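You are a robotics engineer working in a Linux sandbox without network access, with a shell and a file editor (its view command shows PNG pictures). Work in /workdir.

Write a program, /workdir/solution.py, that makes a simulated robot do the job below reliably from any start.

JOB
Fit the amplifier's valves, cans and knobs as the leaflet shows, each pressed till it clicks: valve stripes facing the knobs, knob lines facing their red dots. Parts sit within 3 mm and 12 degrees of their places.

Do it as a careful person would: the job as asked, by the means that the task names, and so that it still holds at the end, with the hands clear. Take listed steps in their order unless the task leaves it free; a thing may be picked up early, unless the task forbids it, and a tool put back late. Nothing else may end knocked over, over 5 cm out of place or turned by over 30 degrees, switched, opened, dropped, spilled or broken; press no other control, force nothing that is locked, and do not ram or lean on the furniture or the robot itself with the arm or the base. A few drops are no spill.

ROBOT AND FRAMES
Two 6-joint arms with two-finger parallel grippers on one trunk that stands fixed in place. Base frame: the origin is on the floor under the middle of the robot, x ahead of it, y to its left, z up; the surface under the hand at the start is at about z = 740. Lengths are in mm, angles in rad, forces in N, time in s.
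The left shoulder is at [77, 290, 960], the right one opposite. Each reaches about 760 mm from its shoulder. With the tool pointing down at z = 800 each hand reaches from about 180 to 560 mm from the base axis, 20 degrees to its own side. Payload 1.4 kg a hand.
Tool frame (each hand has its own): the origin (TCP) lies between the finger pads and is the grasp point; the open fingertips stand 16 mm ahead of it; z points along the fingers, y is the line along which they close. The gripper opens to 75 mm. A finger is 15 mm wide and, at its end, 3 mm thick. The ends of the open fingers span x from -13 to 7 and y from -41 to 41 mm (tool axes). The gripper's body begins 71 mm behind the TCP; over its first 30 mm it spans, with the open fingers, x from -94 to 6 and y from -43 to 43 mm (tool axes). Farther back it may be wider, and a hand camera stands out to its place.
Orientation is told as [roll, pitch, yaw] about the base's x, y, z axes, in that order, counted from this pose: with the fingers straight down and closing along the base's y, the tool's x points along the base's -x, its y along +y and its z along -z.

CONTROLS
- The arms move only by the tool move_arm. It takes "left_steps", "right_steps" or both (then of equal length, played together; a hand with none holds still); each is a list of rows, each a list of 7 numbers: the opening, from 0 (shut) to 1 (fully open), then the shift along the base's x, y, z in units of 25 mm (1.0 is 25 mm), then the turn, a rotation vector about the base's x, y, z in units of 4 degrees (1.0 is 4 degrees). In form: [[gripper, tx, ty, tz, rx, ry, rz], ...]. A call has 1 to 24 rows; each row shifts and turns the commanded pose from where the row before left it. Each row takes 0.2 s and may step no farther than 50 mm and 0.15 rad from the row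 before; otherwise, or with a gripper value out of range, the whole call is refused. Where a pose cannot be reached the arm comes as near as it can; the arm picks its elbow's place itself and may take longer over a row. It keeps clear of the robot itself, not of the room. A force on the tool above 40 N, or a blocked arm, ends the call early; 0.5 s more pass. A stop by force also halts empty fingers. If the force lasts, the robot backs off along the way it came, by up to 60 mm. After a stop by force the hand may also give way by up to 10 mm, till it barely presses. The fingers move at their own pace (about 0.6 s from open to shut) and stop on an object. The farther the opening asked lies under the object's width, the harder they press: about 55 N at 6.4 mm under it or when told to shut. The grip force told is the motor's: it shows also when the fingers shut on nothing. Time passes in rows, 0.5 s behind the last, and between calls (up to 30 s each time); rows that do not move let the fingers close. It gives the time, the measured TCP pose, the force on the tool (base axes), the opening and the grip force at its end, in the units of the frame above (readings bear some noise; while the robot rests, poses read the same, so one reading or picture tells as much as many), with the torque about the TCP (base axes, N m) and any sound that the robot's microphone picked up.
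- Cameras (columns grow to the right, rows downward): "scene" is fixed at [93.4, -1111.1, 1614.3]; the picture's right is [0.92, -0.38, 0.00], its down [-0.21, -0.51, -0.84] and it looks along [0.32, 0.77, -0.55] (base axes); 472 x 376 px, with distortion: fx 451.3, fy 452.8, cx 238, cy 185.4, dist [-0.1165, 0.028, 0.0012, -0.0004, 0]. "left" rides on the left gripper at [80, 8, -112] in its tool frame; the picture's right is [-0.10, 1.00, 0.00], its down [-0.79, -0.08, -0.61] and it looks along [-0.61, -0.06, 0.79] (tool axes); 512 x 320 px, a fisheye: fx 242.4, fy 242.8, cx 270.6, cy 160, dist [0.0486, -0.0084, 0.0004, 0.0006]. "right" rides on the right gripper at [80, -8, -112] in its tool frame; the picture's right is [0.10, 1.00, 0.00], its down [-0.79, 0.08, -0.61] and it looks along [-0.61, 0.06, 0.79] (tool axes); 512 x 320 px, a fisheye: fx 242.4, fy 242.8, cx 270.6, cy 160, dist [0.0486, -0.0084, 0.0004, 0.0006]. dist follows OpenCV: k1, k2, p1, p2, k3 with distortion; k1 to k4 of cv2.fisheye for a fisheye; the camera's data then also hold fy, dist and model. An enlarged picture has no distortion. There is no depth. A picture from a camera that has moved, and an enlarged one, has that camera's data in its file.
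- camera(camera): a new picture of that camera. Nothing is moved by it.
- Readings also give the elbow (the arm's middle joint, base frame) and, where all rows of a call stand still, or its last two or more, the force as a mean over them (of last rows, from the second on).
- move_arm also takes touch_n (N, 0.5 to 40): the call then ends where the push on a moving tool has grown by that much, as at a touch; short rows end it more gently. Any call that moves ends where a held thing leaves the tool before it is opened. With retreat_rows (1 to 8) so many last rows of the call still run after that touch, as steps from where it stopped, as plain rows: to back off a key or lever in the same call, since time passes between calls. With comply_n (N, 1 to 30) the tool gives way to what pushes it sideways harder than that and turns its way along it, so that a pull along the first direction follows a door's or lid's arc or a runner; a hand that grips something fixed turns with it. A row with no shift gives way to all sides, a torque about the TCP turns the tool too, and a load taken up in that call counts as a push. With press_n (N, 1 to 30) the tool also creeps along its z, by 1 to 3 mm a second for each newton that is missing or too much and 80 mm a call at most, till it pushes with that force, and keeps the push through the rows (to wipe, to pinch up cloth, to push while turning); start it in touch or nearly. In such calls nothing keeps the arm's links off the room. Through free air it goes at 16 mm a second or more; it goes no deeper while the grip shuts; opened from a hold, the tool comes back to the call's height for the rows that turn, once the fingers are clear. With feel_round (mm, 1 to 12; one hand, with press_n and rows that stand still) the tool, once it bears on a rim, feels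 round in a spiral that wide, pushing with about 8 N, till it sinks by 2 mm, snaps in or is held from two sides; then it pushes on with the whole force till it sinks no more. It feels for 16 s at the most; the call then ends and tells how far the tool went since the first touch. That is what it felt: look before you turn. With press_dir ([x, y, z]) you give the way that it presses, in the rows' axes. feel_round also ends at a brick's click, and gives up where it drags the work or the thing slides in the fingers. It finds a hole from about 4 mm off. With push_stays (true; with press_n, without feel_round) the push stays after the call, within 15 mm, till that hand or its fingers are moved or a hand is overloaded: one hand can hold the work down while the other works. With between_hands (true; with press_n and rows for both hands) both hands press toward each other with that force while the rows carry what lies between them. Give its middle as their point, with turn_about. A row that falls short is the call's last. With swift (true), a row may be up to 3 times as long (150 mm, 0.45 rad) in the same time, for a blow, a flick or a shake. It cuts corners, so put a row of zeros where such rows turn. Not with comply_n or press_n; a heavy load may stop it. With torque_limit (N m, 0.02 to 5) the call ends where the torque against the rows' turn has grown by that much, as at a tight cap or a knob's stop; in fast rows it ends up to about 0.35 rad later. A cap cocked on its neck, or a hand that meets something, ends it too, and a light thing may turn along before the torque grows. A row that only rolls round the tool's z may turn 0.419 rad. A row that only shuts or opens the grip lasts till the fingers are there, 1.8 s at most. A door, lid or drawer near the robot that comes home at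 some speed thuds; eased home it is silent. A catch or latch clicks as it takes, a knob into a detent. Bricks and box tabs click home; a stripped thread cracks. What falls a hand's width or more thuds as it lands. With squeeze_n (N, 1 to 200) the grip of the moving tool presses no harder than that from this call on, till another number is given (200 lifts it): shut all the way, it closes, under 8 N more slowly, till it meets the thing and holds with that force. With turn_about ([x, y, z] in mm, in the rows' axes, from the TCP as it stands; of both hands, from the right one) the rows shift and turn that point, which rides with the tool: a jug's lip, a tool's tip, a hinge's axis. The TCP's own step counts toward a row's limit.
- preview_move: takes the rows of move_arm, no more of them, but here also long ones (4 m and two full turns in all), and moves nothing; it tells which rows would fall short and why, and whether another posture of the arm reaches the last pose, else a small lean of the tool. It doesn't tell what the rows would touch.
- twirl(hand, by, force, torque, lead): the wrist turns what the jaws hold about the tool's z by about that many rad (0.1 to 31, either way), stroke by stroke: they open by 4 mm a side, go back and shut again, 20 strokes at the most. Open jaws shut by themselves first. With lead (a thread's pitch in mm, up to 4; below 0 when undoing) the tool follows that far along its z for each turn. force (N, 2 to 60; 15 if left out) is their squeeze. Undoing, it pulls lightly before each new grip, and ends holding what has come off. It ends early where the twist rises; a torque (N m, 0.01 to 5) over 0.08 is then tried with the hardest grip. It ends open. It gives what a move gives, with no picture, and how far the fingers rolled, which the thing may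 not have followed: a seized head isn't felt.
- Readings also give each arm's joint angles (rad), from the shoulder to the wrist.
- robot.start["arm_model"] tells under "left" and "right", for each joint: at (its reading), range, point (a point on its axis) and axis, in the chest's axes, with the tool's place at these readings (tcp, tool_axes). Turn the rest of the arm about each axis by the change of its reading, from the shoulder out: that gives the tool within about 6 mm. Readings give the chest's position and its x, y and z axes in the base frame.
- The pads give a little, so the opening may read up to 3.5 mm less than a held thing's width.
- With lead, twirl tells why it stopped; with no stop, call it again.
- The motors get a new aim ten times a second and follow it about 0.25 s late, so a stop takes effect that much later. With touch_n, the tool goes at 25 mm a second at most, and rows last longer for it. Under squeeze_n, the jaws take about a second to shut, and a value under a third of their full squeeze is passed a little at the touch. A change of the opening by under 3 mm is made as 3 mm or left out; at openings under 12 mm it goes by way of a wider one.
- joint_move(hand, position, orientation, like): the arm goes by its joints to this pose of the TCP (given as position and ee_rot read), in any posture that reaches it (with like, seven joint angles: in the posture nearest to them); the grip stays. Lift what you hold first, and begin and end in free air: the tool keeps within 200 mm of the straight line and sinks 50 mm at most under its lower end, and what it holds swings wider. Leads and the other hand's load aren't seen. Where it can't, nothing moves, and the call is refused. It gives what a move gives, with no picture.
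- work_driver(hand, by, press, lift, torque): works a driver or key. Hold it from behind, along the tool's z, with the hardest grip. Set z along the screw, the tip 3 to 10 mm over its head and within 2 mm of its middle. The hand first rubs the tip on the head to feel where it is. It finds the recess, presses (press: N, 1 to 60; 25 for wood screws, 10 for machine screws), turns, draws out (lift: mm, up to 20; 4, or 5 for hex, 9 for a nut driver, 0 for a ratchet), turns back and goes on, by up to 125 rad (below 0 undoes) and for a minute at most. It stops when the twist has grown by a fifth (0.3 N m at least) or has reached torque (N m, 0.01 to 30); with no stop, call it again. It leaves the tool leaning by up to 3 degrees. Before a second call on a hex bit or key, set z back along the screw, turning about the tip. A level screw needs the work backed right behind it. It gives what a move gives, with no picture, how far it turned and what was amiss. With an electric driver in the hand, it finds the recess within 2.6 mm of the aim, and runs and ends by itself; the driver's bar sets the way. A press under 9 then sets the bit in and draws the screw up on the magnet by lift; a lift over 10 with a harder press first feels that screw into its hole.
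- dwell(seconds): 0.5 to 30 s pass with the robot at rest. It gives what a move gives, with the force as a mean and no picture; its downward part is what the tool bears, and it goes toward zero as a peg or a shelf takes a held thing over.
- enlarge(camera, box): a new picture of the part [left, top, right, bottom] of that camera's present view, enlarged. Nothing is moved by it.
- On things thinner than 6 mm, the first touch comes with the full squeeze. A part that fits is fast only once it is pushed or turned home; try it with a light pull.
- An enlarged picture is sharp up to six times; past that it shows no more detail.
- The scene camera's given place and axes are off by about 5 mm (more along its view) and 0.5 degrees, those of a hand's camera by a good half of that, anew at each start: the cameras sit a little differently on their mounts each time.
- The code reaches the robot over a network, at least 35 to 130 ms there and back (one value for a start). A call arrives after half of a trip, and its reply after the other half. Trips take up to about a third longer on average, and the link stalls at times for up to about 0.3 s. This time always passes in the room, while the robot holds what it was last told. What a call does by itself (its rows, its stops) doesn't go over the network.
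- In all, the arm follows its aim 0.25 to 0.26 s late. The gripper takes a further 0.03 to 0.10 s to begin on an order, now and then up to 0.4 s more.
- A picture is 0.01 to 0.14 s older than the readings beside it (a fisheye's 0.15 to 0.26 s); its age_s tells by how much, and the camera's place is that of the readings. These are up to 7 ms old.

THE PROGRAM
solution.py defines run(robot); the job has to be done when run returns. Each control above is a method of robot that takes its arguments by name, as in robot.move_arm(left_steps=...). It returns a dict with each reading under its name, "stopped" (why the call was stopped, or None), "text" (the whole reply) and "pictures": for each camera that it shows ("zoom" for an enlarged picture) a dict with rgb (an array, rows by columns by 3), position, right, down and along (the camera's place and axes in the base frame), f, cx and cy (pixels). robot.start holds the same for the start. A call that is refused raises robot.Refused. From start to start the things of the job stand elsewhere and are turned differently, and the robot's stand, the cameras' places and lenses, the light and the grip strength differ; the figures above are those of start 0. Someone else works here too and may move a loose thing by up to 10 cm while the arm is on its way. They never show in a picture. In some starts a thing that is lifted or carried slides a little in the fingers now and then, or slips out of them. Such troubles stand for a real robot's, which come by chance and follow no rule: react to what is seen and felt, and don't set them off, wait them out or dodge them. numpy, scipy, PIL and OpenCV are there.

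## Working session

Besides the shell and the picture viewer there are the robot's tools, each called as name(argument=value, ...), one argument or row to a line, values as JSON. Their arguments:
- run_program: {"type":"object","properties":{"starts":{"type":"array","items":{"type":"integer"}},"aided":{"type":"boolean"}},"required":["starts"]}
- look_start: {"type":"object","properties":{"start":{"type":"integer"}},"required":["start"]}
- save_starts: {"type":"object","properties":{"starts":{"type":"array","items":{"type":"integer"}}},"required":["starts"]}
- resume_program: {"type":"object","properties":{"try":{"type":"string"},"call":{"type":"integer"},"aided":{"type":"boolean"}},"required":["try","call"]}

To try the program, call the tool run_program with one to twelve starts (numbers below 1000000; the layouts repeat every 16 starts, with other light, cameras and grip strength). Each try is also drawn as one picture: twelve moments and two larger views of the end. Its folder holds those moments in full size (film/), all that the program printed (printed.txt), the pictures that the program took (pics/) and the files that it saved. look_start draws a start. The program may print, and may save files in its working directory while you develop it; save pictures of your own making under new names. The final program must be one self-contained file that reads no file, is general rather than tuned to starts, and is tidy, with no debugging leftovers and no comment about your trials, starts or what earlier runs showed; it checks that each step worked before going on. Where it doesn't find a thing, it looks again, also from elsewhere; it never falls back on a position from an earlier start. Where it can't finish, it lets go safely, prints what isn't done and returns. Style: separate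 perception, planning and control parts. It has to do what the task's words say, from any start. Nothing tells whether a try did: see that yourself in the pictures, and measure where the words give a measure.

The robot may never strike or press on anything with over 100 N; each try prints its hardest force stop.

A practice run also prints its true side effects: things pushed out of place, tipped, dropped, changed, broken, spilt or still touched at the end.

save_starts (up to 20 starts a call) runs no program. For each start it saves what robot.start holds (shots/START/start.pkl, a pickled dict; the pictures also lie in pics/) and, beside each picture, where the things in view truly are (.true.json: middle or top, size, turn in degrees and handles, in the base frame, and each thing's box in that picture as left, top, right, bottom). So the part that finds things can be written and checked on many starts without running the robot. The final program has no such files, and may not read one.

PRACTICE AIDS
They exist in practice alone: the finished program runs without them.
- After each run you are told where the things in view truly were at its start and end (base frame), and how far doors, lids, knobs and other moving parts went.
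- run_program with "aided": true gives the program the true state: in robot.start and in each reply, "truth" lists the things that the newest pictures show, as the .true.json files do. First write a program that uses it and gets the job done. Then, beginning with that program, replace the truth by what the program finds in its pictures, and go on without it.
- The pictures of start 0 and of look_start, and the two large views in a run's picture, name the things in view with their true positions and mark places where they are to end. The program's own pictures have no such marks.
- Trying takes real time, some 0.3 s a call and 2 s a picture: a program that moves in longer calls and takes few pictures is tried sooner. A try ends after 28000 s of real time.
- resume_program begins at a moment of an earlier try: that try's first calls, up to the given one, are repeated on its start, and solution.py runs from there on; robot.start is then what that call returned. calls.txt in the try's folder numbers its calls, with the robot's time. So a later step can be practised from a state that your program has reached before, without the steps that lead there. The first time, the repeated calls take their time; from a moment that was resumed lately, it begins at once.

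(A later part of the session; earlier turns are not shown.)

```bash
cd /workdir; cat src/c_amplifier.py
```

```text
# ======================================================================================
# Perception: pictures, the amplifier's plate, and calibration of the arms on it
# ======================================================================================

class View:
    """A pinhole picture and the camera's pose."""

    def __init__(self, picture, camera):
        self.rgb = picture["rgb"]
        self.f = picture["f"]
        self.centre = np.array([picture["cx"], picture["cy"]], float)
        self.camera = camera
        self.size = np.array(self.rgb.shape[1::-1])
        self.slack = 0.8    # how far (mm) things may show from where this pose puts them
        self.balls = None   # centres and radii of balls that cover the robot
        self.labels = None  # the segmenter's chances, one plane for each label

    def chance(self, label, pixels):
        """The segmenter's chance of a label at each pixel."""
        plane = self.labels[label]
        return sample(plane, (pixels + 0.5) * np.array(plane.shape[::-1]) / self.size - 0.5) / np.float32(255)

    def scale(self, points):
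        """Pixels to the millimetre at points."""
        return self.f / np.maximum((points - self.camera[:3, 3]) @ self.camera[:3, 2], 20)

    def project(self, points, camera=None):
        camera = self.camera if camera is None else camera
        v = (np.asarray(points, float) - camera[:3, 3]) @ camera[:3, :3]
        return v[..., :2] / np.maximum(v[..., 2:], 1e-3) * self.f + self.centre

    def inside(self, pixels, border=1):
        return np.all((pixels >= border) & (pixels <= self.size - 1 - border), -1)

    def rays(self, pixels):
        v = (np.asarray(pixels, float) - self.centre) / self.f
        return unit(np.concatenate([v, np.ones_like(v[..., :1])], -1) @ self.camera[:3, :3].T)

    def at_height(self, pixels, z):
        rays = self.rays(pixels)
        return self.camera[:3, 3] + rays * (z - self.camera[2, 3]) / rays[..., 2:]


def sample(image, pixels, mode=cv2.INTER_LINEAR):
    """The image's values at an array of pixel positions."""
    flat = np.clip(pixels, -1e4, 1e4).reshape(-1, 2).astype(np.float32)
    spare = 256 - len(flat) % 256
    grid = np.pad(flat, ((0, spare), (0, 0))).reshape(-1, 256, 2)
    values = cv2.remap(image, grid, None, mode, borderMode=cv2.BORDER_REPLICATE)
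    return values.reshape((-1,) + image.shape[2:])[:len(flat)].reshape(pixels.shape[:-1] + image.shape[2:])


def plane_grid(xs, ys, z=0.0):
    x, y = np.meshgrid(xs, ys)
    return np.stack([x, y, np.full(x.shape, float(z))], -1)


def parabola_peak(before, at, after):
    return (before - after) / np.minimum(2 * (before - 2 * at + after), -1e-9)


def plate_dots():
    """Centres and radii of the sockets' pin holes and the dials' dots, in the amplifier's frame."""
    dots = [(x + 8.78 * np.cos(a), y + 8.78 * np.sin(a), 0, 1.4)
            for x, y in SOCKETS for a in np.radians(np.arange(22.5, 360, 45))]
    dots += [(x - r * np.sin(k * 30 * DEG), y + r * np.cos(k * 30 * DEG), 0, 0.7 if k else 1.7)
             for x, y, r in DIALS for k in range(-4, 5)]
    return np.array(dots)[:, :3], np.array(dots)[:, 3]


DOTS, DOT_RADII = plate_dots()


def match_dots(view, camera, window):
    """Indices and pixels of the dots seen within `window` mm of where the camera expects them."""
    scale = 5
    green = view.rgb[..., 1].astype(np.float32)
    found, pixels = [], []
    for i, (dot, radius) in enumerate(zip(DOTS, DOT_RADII)):
        half = int((radius + 1.3) * scale)
        span = np.arange(-half - int(window * scale), half + int(window * scale) + 1) / scale
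        grid = view.project(dot + plane_grid(span, span), camera)
        if not view.inside(grid[::len(span) - 1, ::len(span) - 1]).all():
            continue
        patch = sample(green, grid, cv2.INTER_CUBIC)
        ring = np.hypot(*np.mgrid[-half:half + 1, -half:half + 1]) > radius * scale
        template = cv2.GaussianBlur(ring.astype(np.float32), (0, 0), 0.4 * scale)
        score = cv2.matchTemplate(patch, template, cv2.TM_CCOEFF_NORMED)
        _, best, _, (u, v) = cv2.minMaxLoc(score)
        core = patch[v:v + 2 * half + 1, u:u + 2 * half + 1]
        if best < 0.75 or min(u, v) == 0 or max(u, v) == len(score) - 1 \
                or core[half, half] > 0.9 * np.median(core[ring]) - 3:
            continue
        peak = np.array([u + parabola_peak(*score[v, u - 1:u + 2]),
                         v + parabola_peak(*score[v - 1:v + 2, u])])
        found.append(i)
        pixels.append(view.project(dot + np.append((peak - (len(score) - 1) / 2) / scale, 0), camera))
    return np.array(found, int), np.array(pixels).reshape(-1, 2)


def fit_camera(view, points, pixels, start, prior, spread, noise):
    """The camera pose that puts the points on the pixels, its information matrix and the misses."""
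    def misses(x):
        return (view.project(points, nudged(start, x)) - pixels) / noise

    x, steps = np.zeros(6), np.repeat([1e-3, 1e-5], 3)
    for softness in (20, 10, 5, 3, 2, 2, 2):
        e = misses(x)
        J = np.stack([(misses(x + d) - e).ravel() / d.sum() for d in np.diag(steps)], 1)
        w = np.repeat(1 / (1 + np.sum(e**2, 1) / softness**2), 2)
        information = J.T @ (J * w[:, None])
        pull = difference(prior, nudged(start, x)) / spread**2
        x -= np.linalg.solve(information + np.diag(spread**-2), J.T @ (w * e.ravel()) + pull)
    return nudged(start, x), information, np.linalg.norm(misses(x), axis=1) * noise


@dataclass
class PlateFix:
    """Where a camera is in the amplifier's frame, by the dots that it sees."""
    camera: np.ndarray
    information: np.ndarray
    dots: np.ndarray


def track_plate(view, guess, spread):
    """Refines a camera pose (amplifier's frame) that is within about 2 mm on the plate."""
    camera = guess
    for window in (2.6, 1.8, 1.0):
        found, pixels = match_dots(view, camera, window)
        if len(found) < 5:
            return None
        camera, information, miss = fit_camera(view, DOTS[found], pixels, camera, guess, spread, 0.15)
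    good = found[miss < 0.5]
    return PlateFix(camera, information, good) if len(good) >= max(5, 0.6 * len(found)) else None


def plate_anchors(view):
    """Places at the plate's height that look like empty sockets (kind 0) or red dots (kind 1)."""
    grid = plane_grid(np.arange(180, 800, 0.8), np.arange(-400, 400, 0.8), PLATE_Z)
    pixels = view.project(grid)
    flat = np.log(sample(view.rgb, pixels).astype(np.float32) + 8)
    seen = view.inside(pixels, 4)
    radius = np.hypot(*np.mgrid[-21:22, -21:22]) * 0.8
    socket = np.select([radius < 4.3, radius < 7.4, radius < 10.2, radius < 13.6, radius < 16],
                       [0.0, 1.0, 0.65, 1.0, 0.4], 0.8).astype(np.float32)
    like_socket = cv2.matchTemplate(np.pad(np.exp(flat[..., 1]), 21, "edge"),
                                    cv2.GaussianBlur(socket, (0, 0), 1), cv2.TM_CCOEFF_NORMED)
    red = flat[..., 0] - flat[..., 1]
    like_dot = cv2.GaussianBlur(red, (0, 0), 1) - ndimage.grey_opening(cv2.GaussianBlur(red, (0, 0), 1), 9)
    like_dot *= cv2.GaussianBlur(flat[..., 1], (0, 0), 5) > np.percentile(flat[..., 1][seen], 50)
    anchors = []
    for kind, (score, least) in enumerate(((like_socket, 0.45), (like_dot, 0.15))):
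        peaks = seen & (score > least) & (score == ndimage.maximum_filter(score, 15))
        order = np.argsort(-score[peaks])[:12]
        anchors += [(kind, complex(x, y)) for x, y, _ in grid[peaks][order]]
    return anchors


def search_plate(view, spread):
    """Finds the plate anywhere in a view whose pose is only roughly known."""
    model = [(0, complex(x, y)) for x, y in SOCKETS] + [(1, complex(x, y + r)) for x, y, r in DIALS]
    anchors = plate_anchors(view)
    guesses = {}
    for (ka, a), (kb, b) in itertools.combinations(anchors, 2):
        for (km, m), (kn, n) in itertools.permutations(model, 2):
            factor = (b - a) / (n - m)
            if (ka, kb) != (km, kn) or not 0.82 < abs(factor) < 1.2:
                continue
            pairs = [(p, c) for kp, p in model for kc, c in anchors
                     if kp == kc and abs(a + (p - m) * factor - c) < 3 + 0.07 * min(abs(p - m), abs(p - n))]
            guesses[frozenset(pairs)] = (len(pairs) - 3 * abs(np.log(abs(factor))), pairs, a - m * factor, factor)
    for _, pairs, origin, factor in sorted(guesses.values(), key=lambda g: -g[0])[:6]:
        prior = inverse(pose(turn(2, np.angle(factor)), (origin.real, origin.imag, PLATE_Z))) @ view.camera
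        points = np.array([(p.real, p.imag, 0) for p, _ in pairs])
        pixels = view.project([(c.real, c.imag, PLATE_Z) for _, c in pairs])
        camera = fit_camera(view, points, pixels, prior, prior, spread, 1.0)[0]
        fix = track_plate(view, camera, spread)
        if fix and len(fix.dots) >= 12:
            return fix
    return None


class Calibration:
    """How each arm and camera differs from its readings, learnt from views of the plate.

    An arm's terms: joint offsets, base shift and turn, camera shift and turn, and the play of its first joint.
    """
    EXPECTED = np.concatenate([np.array([0, 0.2, 0, 0, 0, 0]) * DEG, [0, 0, -1.7], np.array([0, -0.97, 0]) * DEG,
                               [0, 0, 1.2], np.array([0, 0, 0, -0.12]) * DEG])
    SPREAD = np.concatenate([np.array([0.5, 0.3, 0.35, 2.6, 2.0, 2.6]) * DEG, [7, 4, 2], np.array([0.15, 0.35, 0.3]) * DEG,
                             [2, 2.3, 3.2], np.array([0.22, 0.22, 0.22, 0.04]) * DEG])
    SCATTER = np.array([0.35, 0.35, 0.3, 0.07 * DEG, 0.07 * DEG, 0.07 * DEG])

    def __init__(self):
        self.terms = {hand: self.EXPECTED.copy() for hand in HANDS}
        self.sightings = {hand: [] for hand in HANDS}
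        self.places = []

    @property
    def amplifier(self):
        return self.amplifier_pose(self.places[-1])

    @staticmethod
    def amplifier_pose(place):
        return pose(turn(2, place[..., 2]), place * [1, 1, 0] + PLATE_Z * UP)

    def base(self, hand, terms):
        shoulder = np.array([60, 300 * SIDE[hand], 960])
        R = rotation(terms[9:12])
        return pose(R, shoulder - R @ shoulder + terms[6:9])

    def joint_error(self, hand, q, lag=0.0, terms=None):
        terms = self.terms[hand] if terms is None else terms
        return terms[:6] + sag(hand, q) + terms[18] * np.tanh(lag / (0.12 * DEG)) * np.eye(6)[0]

    def tool(self, hand, q, lag=0.0, terms=None):
        """The tool's true pose at the joint readings q."""
        terms = self.terms[hand] if terms is None else terms
        return self.base(hand, terms) @ forward(hand, q + self.joint_error(hand, q, lag, terms))

    def mount(self, hand, terms=None):
        return nudged(camera_mount(hand), (self.terms[hand] if terms is None else terms)[12:18])

    def place(self, view):
        """Sets a view's camera pose from the readings that came with it."""
        view.camera = self.tool(view.hand, view.q, view.lag) @ self.mount(view.hand)

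    def joints(self, hand, T):
        """The joint readings that put the tool truly at T, and their margin to the limits."""
        true, margin = backward(hand, inverse(self.base(hand, self.terms[hand])) @ T)
        q = true - self.joint_error(hand, true)
        return q, np.minimum(np.minimum(q - JOINT_LOW, JOINT_HIGH - q).min(-1), margin + 0.02)

    def spread(self, hand):
        """How far a camera may be from where this calibration expects it."""
        if len(self.sightings[hand]) < 3:
            return np.array([15, 15, 15, 4 * DEG, 4 * DEG, 4 * DEG])
        return self.SCATTER * (6 if len(self.sightings[hand]) < 6 else 2)

    def new_place(self, T):
        self.places.append(np.array([T[0, 3], T[1, 3], np.arctan2(T[1, 0], T[0, 0])]))

    def add(self, hand, q, lag, fix):
        covariance = np.linalg.inv(fix.information + 1e-6 * np.eye(6)) + np.diag(self.SCATTER**2)
        weight = np.linalg.cholesky(np.linalg.inv(covariance)).T
        self.sightings[hand].append((q, lag, fix.camera, weight, len(self.places) - 1))

    def solve(self):
        data = {hand: [np.array(column) for column in zip(*self.sightings[hand][:8] + self.sightings[hand][8:][-50:])]
                for hand in HANDS}
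        count = len(self.EXPECTED)

        def unpack(x):
            terms = self.EXPECTED + x[:2 * count].reshape(2, count) * self.SPREAD
            return dict(zip(HANDS, terms)), x[2 * count:].reshape(-1, 3) * [1, 1, 0.01]

        def misses(x):
            terms, places = unpack(x)
            out = [x[:2 * count]]
            for hand in HANDS:
                if data[hand]:
                    q, lag, seen, weight, place = data[hand]
                    expected = self.tool(hand, q, lag, terms[hand]) @ self.mount(hand, terms[hand])
                    e = (weight @ difference(self.amplifier_pose(places[place]) @ seen, expected)[..., None])[..., 0]
                    out.append((e / (1 + np.sum(e**2, 1, keepdims=True) / 30) ** 0.25).ravel())
            return np.concatenate(out)

        start = np.concatenate([(self.terms[hand] - self.EXPECTED) / self.SPREAD for hand in HANDS]
                               + [place / [1, 1, 0.01] for place in self.places])
        self.terms, places = unpack(least_squares(misses, start, max_nfev=12, ftol=1e-4).x)
        self.places = list(places)
```

```bash
cd /workdir; cat src/d_parts.py
```

```text
# ======================================================================================
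# Perception: segmenting pictures, and finding the parts, boards and leaflet in them
# ======================================================================================

class Segmenter:
    """A small U-Net that labels each pixel; its weights are at the end of this file."""
    LAYERS = ((3, 12, 24), (3, 24, 24), (1, 96, 32), (3, 32, 32), (1, 128, 32), (3, 32, 32), (1, 128, 32),
              (3, 32, 32), (3, 32, 32), (3, 32, 32), (3, 32, 24), (3, 24, 24), (1, 24, 13))
    COLOURS = np.float32([[0.4, 3, 1.5], [0.4, -3, 1.5], [0.4, 0, -3]])
    BEST_SCALE = 2.2  # pixels to the millimetre

    def __init__(self):
        stream = io.BytesIO(lzma.decompress(base64.b85decode("".join(WEIGHTS.split()))))
        self.layers = []
        for size, inputs, outputs in self.LAYERS:
            step, bias = np.frombuffer(stream.read(4 * outputs), "<f2").astype(np.float32).reshape(2, -1)
            weights = np.frombuffer(stream.read(size * size * inputs * outputs), np.int8)
            self.layers.append((weights.reshape(size, size * inputs, outputs) * step, bias))

    def layer(self, index, x, floor=0.0):
        weights, out = self.layers[index]
        size, (rows, columns, _) = len(weights), x.shape
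        x = np.pad(x, ((size // 2,) * 2, (size // 2,) * 2, (0, 0)))
        x = np.concatenate([x[:, k:k + columns] for k in range(size)], -1)
        for k in range(size):
            out = out + x[k:k + rows] @ weights[k]
        return np.maximum(out, floor)

    def __call__(self, rgb, scale):
        def halved(x):
            return np.concatenate([x[i::2, j::2] for i in (0, 1) for j in (0, 1)], -1)

        def doubled(x):
            return cv2.resize(x, None, fx=2, fy=2, interpolation=cv2.INTER_LINEAR)

        size = [16 * max(4, round(n * min(1, self.BEST_SCALE / scale) / 16)) for n in rgb.shape[1::-1]]
        x = (np.log(cv2.resize(rgb, size, interpolation=cv2.INTER_AREA) + np.float32(12)) - 4.5) @ self.COLOURS
        levels = []
        for index in (0, 2, 4, 6):
            x = self.layer(index, halved(x))
            x = x + self.layer(index + 1, x)
            levels.append(x)
        x = levels[2] + doubled(x + self.layer(8, x))
        x = levels[1] + doubled(x + self.layer(9, x))
        x = levels[0] + doubled(self.layer(10, x))
        odds = np.exp(np.minimum(self.layer(12, x + self.layer(11, x), -60), 60))
        odds[..., :TOP] /= odds[..., :TOP].sum(-1, keepdims=True)
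        odds[..., TOP:] /= 1 + odds[..., TOP:]
        return np.ascontiguousarray(np.moveaxis(np.uint8(255 * odds + 0.5), -1, 0))


def hidden(eyes, points, solids, balls):
    """Whether the sight line from each eye to each point is cut by a solid or a ball."""
    eyes, points = np.broadcast_arrays(eyes, points)
    length = np.linalg.norm(eyes - points, axis=-1)
    back = (eyes - points) / length[..., None]

    def passes(centres, radii):
        ahead = back @ centres.T - np.sum(back * points, -1, keepdims=True)
        along = np.clip(ahead, 0, length[..., None])
        square = np.sum(points**2, -1, keepdims=True) + np.sum(centres**2, -1) - 2 * points @ centres.T
        return (square - 2 * along * ahead + along**2 < radii**2) & (along < length[..., None] - 45)

    cut = np.zeros(length.shape, bool) if balls is None else passes(balls[0], balls[1] + 1).any(-1)
    for solid in solids:
        near = passes(solid.pose[None, :3, 3], np.linalg.norm(solid.half))[..., 0] & ~cut
        if near.any():
            steps = np.minimum(np.arange(4, 240, 5), length[near, None])
            cut[near] = solid.distance(points[near, None] + back[near, None] * steps[..., None]).min(-1) < 0
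    return cut


def in_sight(view, points, solids):
    """Whether each point is in the picture with nothing known before it."""
    seen = view.inside(view.project(points), 3)
    seen[seen] = ~hidden(view.camera[:3, 3], points[seen], solids, view.balls)
    return seen


CIRCLE = turn(2, np.arange(360) * DEG)[:, :, 0]


def lathe(profile, step=5):
    profile = np.array(profile, float)
    return (profile[:, 0, None, None] * CIRCLE[::step] + profile[:, 1, None, None] * UP).reshape(-1, 3)


def outlines_of(kind):
    """The convex shapes that a part shows: points, label, and the side a flat one is seen from."""
    shapes = [(lathe(profile), label, 0) for profile, label in zip(kind.pieces, (kind.label, GLASS))]
    shapes.append((lathe(kind.pieces[0][:1]), BOTTOM, -1))
    return shapes if kind.is_valve else shapes + [(lathe(kind.pieces[0][-1:]), TOP, 1)]


BOARD_OUTLINE = [(np.vstack([10 * CIRCLE[::30] + (x, y, z) for x in (-55, 55) for y in (-90, 90) for z in (-18, 0)]), BOARD, 0)]
SHEET = apply(leaflet_sheet(np.eye(4)), plane_grid(np.linspace(-210, 210, 15), np.linspace(-148, 148, 11))[..., [0, 2, 1]]).reshape(-1, 3)


def hull_points(view, T, points, spacing):
    """Evenly spaced points on the outline of a convex body, and their outward normals in the picture."""
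    points = points[apply(inverse(view.camera) @ T, points)[:, 2] > 25]
    if len(points) < 12:
        return np.zeros((0, 3)), np.zeros((0, 2))
    pixels = view.project(apply(T, points))
    ring = cv2.convexHull(pixels.astype(np.float32), returnPoints=False)[:, 0]
    ring = np.append(ring, ring[0])
    along = np.concatenate([[0], np.cumsum(np.linalg.norm(np.diff(points[ring], axis=0), axis=1))])
    marks = np.arange(spacing / 2, along[-1], spacing)
    side = np.searchsorted(along, marks) - 1
    tangent = unit(pixels[ring[side + 1]] - pixels[ring[side]])
    return np.stack([np.interp(marks, along, column) for column in points[ring].T], 1), tangent[:, ::-1] * [1, -1]


def fit_outlines(outlines, T, views, solids, prior, reaches=(9, 6, 4, 3, 2, 2, 1.5, 1.5), spacing=2.0):
    """The pose near T at which a thing's outlines lie best on the edges of their labels.

    prior(T) gives weighted misses of what else is known about the pose. Each view may
    shift by about its own slack.
    """
    steps = np.array([1e-2] * 3 + [1e-4] * 3)
    shifts, across = np.zeros((len(views), 2)), np.linspace(-1, 1, 13)
    for stage, reach in enumerate(reaches):
        if stage % 2 == 0:
            lines = []
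            for v, view in enumerate(views):
                eye = apply(inverse(T), view.camera[:3, 3])
                for cloud, label, side in outlines:
                    if side == 0 or side * unit(eye - cloud.mean(0))[2] > 0.2:
                        points, normals = hull_points(view, T, cloud, spacing)
                        seen = in_sight(view, apply(T, points), solids)
                        lines += [(v, label, points[seen], normals[seen])] * bool(seen.any())
        near = np.array([T] + [nudged(T, step) for step in np.diag(steps)])
        misses = np.array([prior(moved) for moved in near])
        J = (misses[1:] - misses[0]).T / steps
        slack = np.repeat([view.slack for view in views], 2) ** -2.0
        H = np.diag(np.concatenate([[1e-3] * 3 + [1] * 3, slack]))
        H[:6, :6] += J.T @ J
        b = np.concatenate([-J.T @ misses[0], -slack * shifts.ravel()])
        for v, label, points, normals in lines:
            view, world = views[v], apply(near, points)
            scale, pixels = view.scale(world[0]), view.project(world)
            out = normals * scale[:, None]
            chance = view.chance(label, (pixels[0] + shifts[v] * scale[:, None])[:, None] + out[:, None] * reach * across[:, None])
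            offset = (chance[:, 1:] + chance[:, :-1]).mean(1) * reach - reach
            weight = chance[:, :2].mean(1) * (1 - chance[:, -2:].mean(1)) / (1 + (2 * offset / reach)**2)
            weight *= 1 / (reach**2 / 9 + (1.2 / scale)**2) / (2 if label in (TOP, BOTTOM) else 1)
            J = np.zeros((len(points), len(b)))
            J[:, :6] = np.sum((pixels[1:] - pixels[0]) * normals, -1).T / steps / scale[:, None]
            J[:, 6 + 2 * v:8 + 2 * v] = normals
            H, b = H + J.T @ (J * weight[:, None]), b + J.T @ (weight * offset)
        x = np.linalg.solve(H, b)
        T, shifts = nudged(T, x[:6]), shifts + x[6:].reshape(-1, 2)
    return T


def near_pose(kind, T, shift, tilt):
    """A prior that keeps a part near a pose, and keeps its roll."""
    about = pose(p=kind.middle)
    return lambda moved: difference(T @ about, moved @ about) / [shift, shift, shift, tilt, tilt, 1e-3]


def level_at(z):
    """A prior that keeps a thing level at a height."""
    return lambda T: np.array([(T[2, 3] - z) / 0.3, T[2, 0] / 1e-3, T[2, 1] / 1e-3])


@functools.cache
def surface_of(kind):
    """Points on a part with their normals, and whether each is glass, top and bottom."""
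    rows = []
    for piece, profile in enumerate(kind.pieces):
        heights = np.arange(profile[0, 1] + 2, profile[-1, 1] - 1, 4 if kind.top < 20 else 7)
        for radius, height in zip(np.interp(heights, profile[:, 1], profile[:, 0]), heights):
            rows += [(*(radius - 1) * out[:2], height, *out, piece, 0, 0) for out in CIRCLE[::30]]
    for (radius, height), side in ((kind.pieces[0][0], -1), (kind.pieces[-1][-1], 1)):
        shares = (0.85,) if kind.is_valve else (0.35, 0.6, 0.8)
        rows += [(*point, 0, 0, side, 0, side > 0, side < 0) for share in shares * bool(radius)
                 for point in lathe([(radius * share, height)], 40)]
    return np.array(rows, float)


def agreement(kind, poses, views, solids):
    """How well (0 to 1) the labels show a part at each pose, and how many views' worth of it was in sight."""
    surface = surface_of(kind)
    glass, top, bottom = surface[:, 6:].T
    points = apply(poses, surface[:, :3])
    normals = surface[:, 3:6] @ np.swapaxes(poses[:, :3, :3], 1, 2)
    total, sight = np.zeros(len(poses)), np.zeros(len(poses))
    for view in views:
        pixels = view.project(points)
        weight = np.maximum(np.sum(unit(view.camera[:3, 3] - points) * normals, -1), 0)
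        weight /= weight.sum(1, keepdims=True)
        if len(poses) > 4:
            weight *= view.inside(pixels) * in_sight(view, points.mean((0, 1))[None], solids)
        else:
            weight *= in_sight(view, points, solids)
        if not weight.any():
            continue
        chance = view.chance(kind.label, pixels)
        if kind.is_valve:
            chance = chance * (1 - 0.8 * glass) + view.chance(GLASS, pixels) * (0.6 + 0.4 * glass)
        else:
            chance *= 1 - 0.4 * np.abs(view.chance(TOP, pixels) - top) - 0.4 * np.abs(view.chance(BOTTOM, pixels) - bottom)
        total, sight = total + np.sum(weight * chance, 1), sight + weight.sum(1)
    return total / (sight + 0.02), sight


def flipped(kind, T):
    return T @ pose(np.diag([1.0, -1, -1]), 2 * kind.middle)


def refit(kind, T, views, solids, shift=30.0, tilt=1.0):
    """A part's pose fitted from near T, and its agreement."""
    T = fit_outlines(outlines_of(kind), T, views, solids, near_pose(kind, T, shift, tilt))
    scores, sight = agreement(kind, np.array([T, flipped(kind, T)]), views, solids)
    if not kind.is_valve and tilt > 0.5 and scores[1] > scores[0] + 0.01:
        T = flipped(kind, T)
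        return fit_outlines(outlines_of(kind), T, views, solids, near_pose(kind, T, shift, tilt)), scores[1], sight[1]
    return T, scores[0], sight[0]


def votes(views, labels, points):
    """For each label, the share of views that show it at each point; and how many views see each point."""
    total, count = np.zeros((len(labels),) + points.shape[:-1], np.float32), np.zeros(points.shape[:-1], np.float32)
    for view in views:
        blind = np.zeros(view.size[::-1], np.uint8)
        centres, radii = view.balls
        for pixel, radius, depth in zip(view.project(centres), radii, apply(inverse(view.camera), centres)[:, 2]):
            if depth > radius + 8:
                cv2.circle(blind, [int(p) for p in pixel], int(1.1 * radius * view.f / depth), 1, -1)
        pixels = view.project(points)
        seen = view.inside(pixels) & (view.scale(points) > 0.55)
        seen[seen] = sample(blind, pixels[seen], cv2.INTER_NEAREST) == 0
        count += seen
        for row, label in zip(total, labels):
            row[seen] += view.chance(label, pixels[seen])
    return total / (count + 0.7), count


def all_axes(count=300):
    heights = np.linspace(-1, 1, count)
    return unit(CIRCLE[np.arange(count) * 137 % 360] * np.sqrt(1 - heights**2)[:, None] + heights[:, None] * UP)


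def detect_parts(views, low, high, solids):
    """Parts that the views show between two corners on the table, the surest first, with their agreement."""
    cells = np.stack(np.meshgrid(*map(np.arange, (*low, 744), (*high, 870), (6.0,) * 3), indexing="ij"), -1)
    found = []
    for kind, share in zip(KINDS, votes(views, [kind.label for kind in KINDS], cells)[0]):
        share = ndimage.gaussian_filter(share**2, 2.0 if kind is CAN else 1.0)
        peaks = (share > 0.05) & (share == ndimage.maximum_filter(share, 5))
        for centre in cells[peaks][np.argsort(-share[peaks])[:len(kind.places) + 2]]:
            guesses = along_axis(all_axes(), centre) @ pose(p=-kind.pieces[0][-1, 1] / 2 * UP)
            scores = agreement(kind, guesses, views, solids)[0]
            best = guesses[np.argmax(scores)]
            second = guesses[np.argmax(scores * (np.abs(guesses[:, :3, 2] @ best[:3, 2]) < 0.7))]
            T, score, sight = max((refit(kind, T, views, solids) for T in (best, second)), key=lambda fit: fit[1])
            if score > 0.55 and sight > 1.3 and TABLE_Z + 3 < apply(T, kind.middle)[2] < 880:
                found.append((Part(kind, T), score * sight / (sight + 0.3)))
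    parts = []
    for part, score in sorted(found, key=lambda pair: -pair[1]):
        if not any(overlap(part, other) for other, _ in parts):
            parts.append((part, score))
    return parts


def overlap(a, b):
    """Whether two parts would stand in the same place."""
    core = apply(a.pose, np.linspace(0.2, 0.8, 5)[:, None] * 2 * a.kind.middle)
    return min(solid.distance(core).min() for solid in part_solids(b.kind, b.pose)) < 4


def detect_boards(views, solids):
    cells = plane_grid(np.arange(200, 900, 6.0), np.arange(-650, 650, 6.0), BOARD_Z)
    share = votes(views, [BOARD], cells)[0][0]
    offsets = plane_grid(np.arange(-20, 21) * 6.0, np.arange(-20, 21) * 6.0)
    angles = np.arange(0, 180, 6) * DEG
    shapes = [np.all(np.abs(offsets @ turn(2, angle))[..., :2] < (65, 100), -1) for angle in angles]
    boards = []
    for _ in range(2):
        scores = np.array([cv2.filter2D(share, -1, np.float32(shape / shape.sum())) for shape in shapes])
        k, row, column = np.unravel_index(np.argmax(scores), scores.shape)
        if scores.max() > 0.3:
            boards.append(fit_board(pose(turn(2, angles[k]), cells[row, column]), views, solids))
            share[board_solid(boards[-1]).distance(cells) < 12] = 0
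    return boards


def fit_board(T, views, solids):
    return fit_outlines(BOARD_OUTLINE, T, views, solids, level_at(BOARD_Z), (14, 10, 7, 5, 4, 4), 8)


def detect_leaflet(views, solids):
    cells = np.stack(np.meshgrid(np.arange(560, 1060, 10.0), np.arange(-600, 600, 10.0), np.arange(745, 1010, 10.0),
                                 indexing="ij"), -1)
    share, count = votes(views, [LEAFLET], cells)
    evidence = (share[0] - 0.35) * (count > 0)
    x, y, yaw = np.meshgrid(np.arange(690, 940, 10), np.arange(-380, 380, 20), np.arange(-120, -59, 5) * DEG)
    guesses = pose(turn(2, yaw.ravel()), np.stack([x.ravel(), y.ravel(), np.full(x.size, TABLE_Z)], 1))
    index = (apply(guesses, SHEET) - cells[0, 0, 0]) / 10
    scores = ndimage.map_coordinates(evidence, np.moveaxis(index, -1, 0), order=0).mean(1)
    if scores.max() < 0.1:
        return None
    return fit_outlines([(SHEET, LEAFLET, 0)], guesses[np.argmax(scores)], views, solids, level_at(TABLE_Z),
                        (30, 22, 16, 12, 10, 10), 12)


def mark_patches(kind):
    """Rows of points round a part that its mark would cross, and their normals."""
    if kind.is_valve:
        heights = np.linspace(3, kind.pieces[0][-1, 1] - 2, 6)
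        return 15.4 * CIRCLE + heights[:, None, None] * UP, CIRCLE
    radii = np.linspace(0.5, 0.88, 6) * kind.width / 2
    return radii[:, None, None] * CIRCLE + kind.top * UP, np.tile(UP, (360, 1))


def read_mark(part, views, solids):
    """Rolls a part's pose to its mark if the views show it, and notes where they show none."""
    points, normals = mark_patches(part.kind)
    points, normals = apply(part.pose, points), normals @ part.pose[:3, :3].T
    total, watched = np.zeros(360), np.zeros(360)
    for view in views:
        facing = np.sum(unit(view.camera[:3, 3] - points) * normals, -1)
        weight = np.clip(2.5 * facing - 0.4, 0, 1) * in_sight(view, points, solids) * min(view.scale(part.middle) / 1.6, 1)**2
        pixels = view.project(points)
        weight *= np.maximum(view.chance(part.kind.label, pixels), view.chance(MARK, pixels))
        total, watched = total + np.mean(weight * view.chance(MARK, pixels), 0), watched + weight.mean(0)
    profile = total / (watched + 0.15)
    peak = np.argmax(ndimage.gaussian_filter1d(profile, 4, mode="wrap"))
    around = peak + np.arange(-20, 21)
    part.watched = np.maximum(part.watched, watched)
    if profile[peak] < 0.4 or (part.marked and watched[around[9:-9] % 360].min() < 0.15):
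        return False
    angle = np.average(around, weights=profile[around % 360]**2)
    part.pose, part.marked = part.pose @ pose(turn(2, angle * DEG)), True
    return True
```

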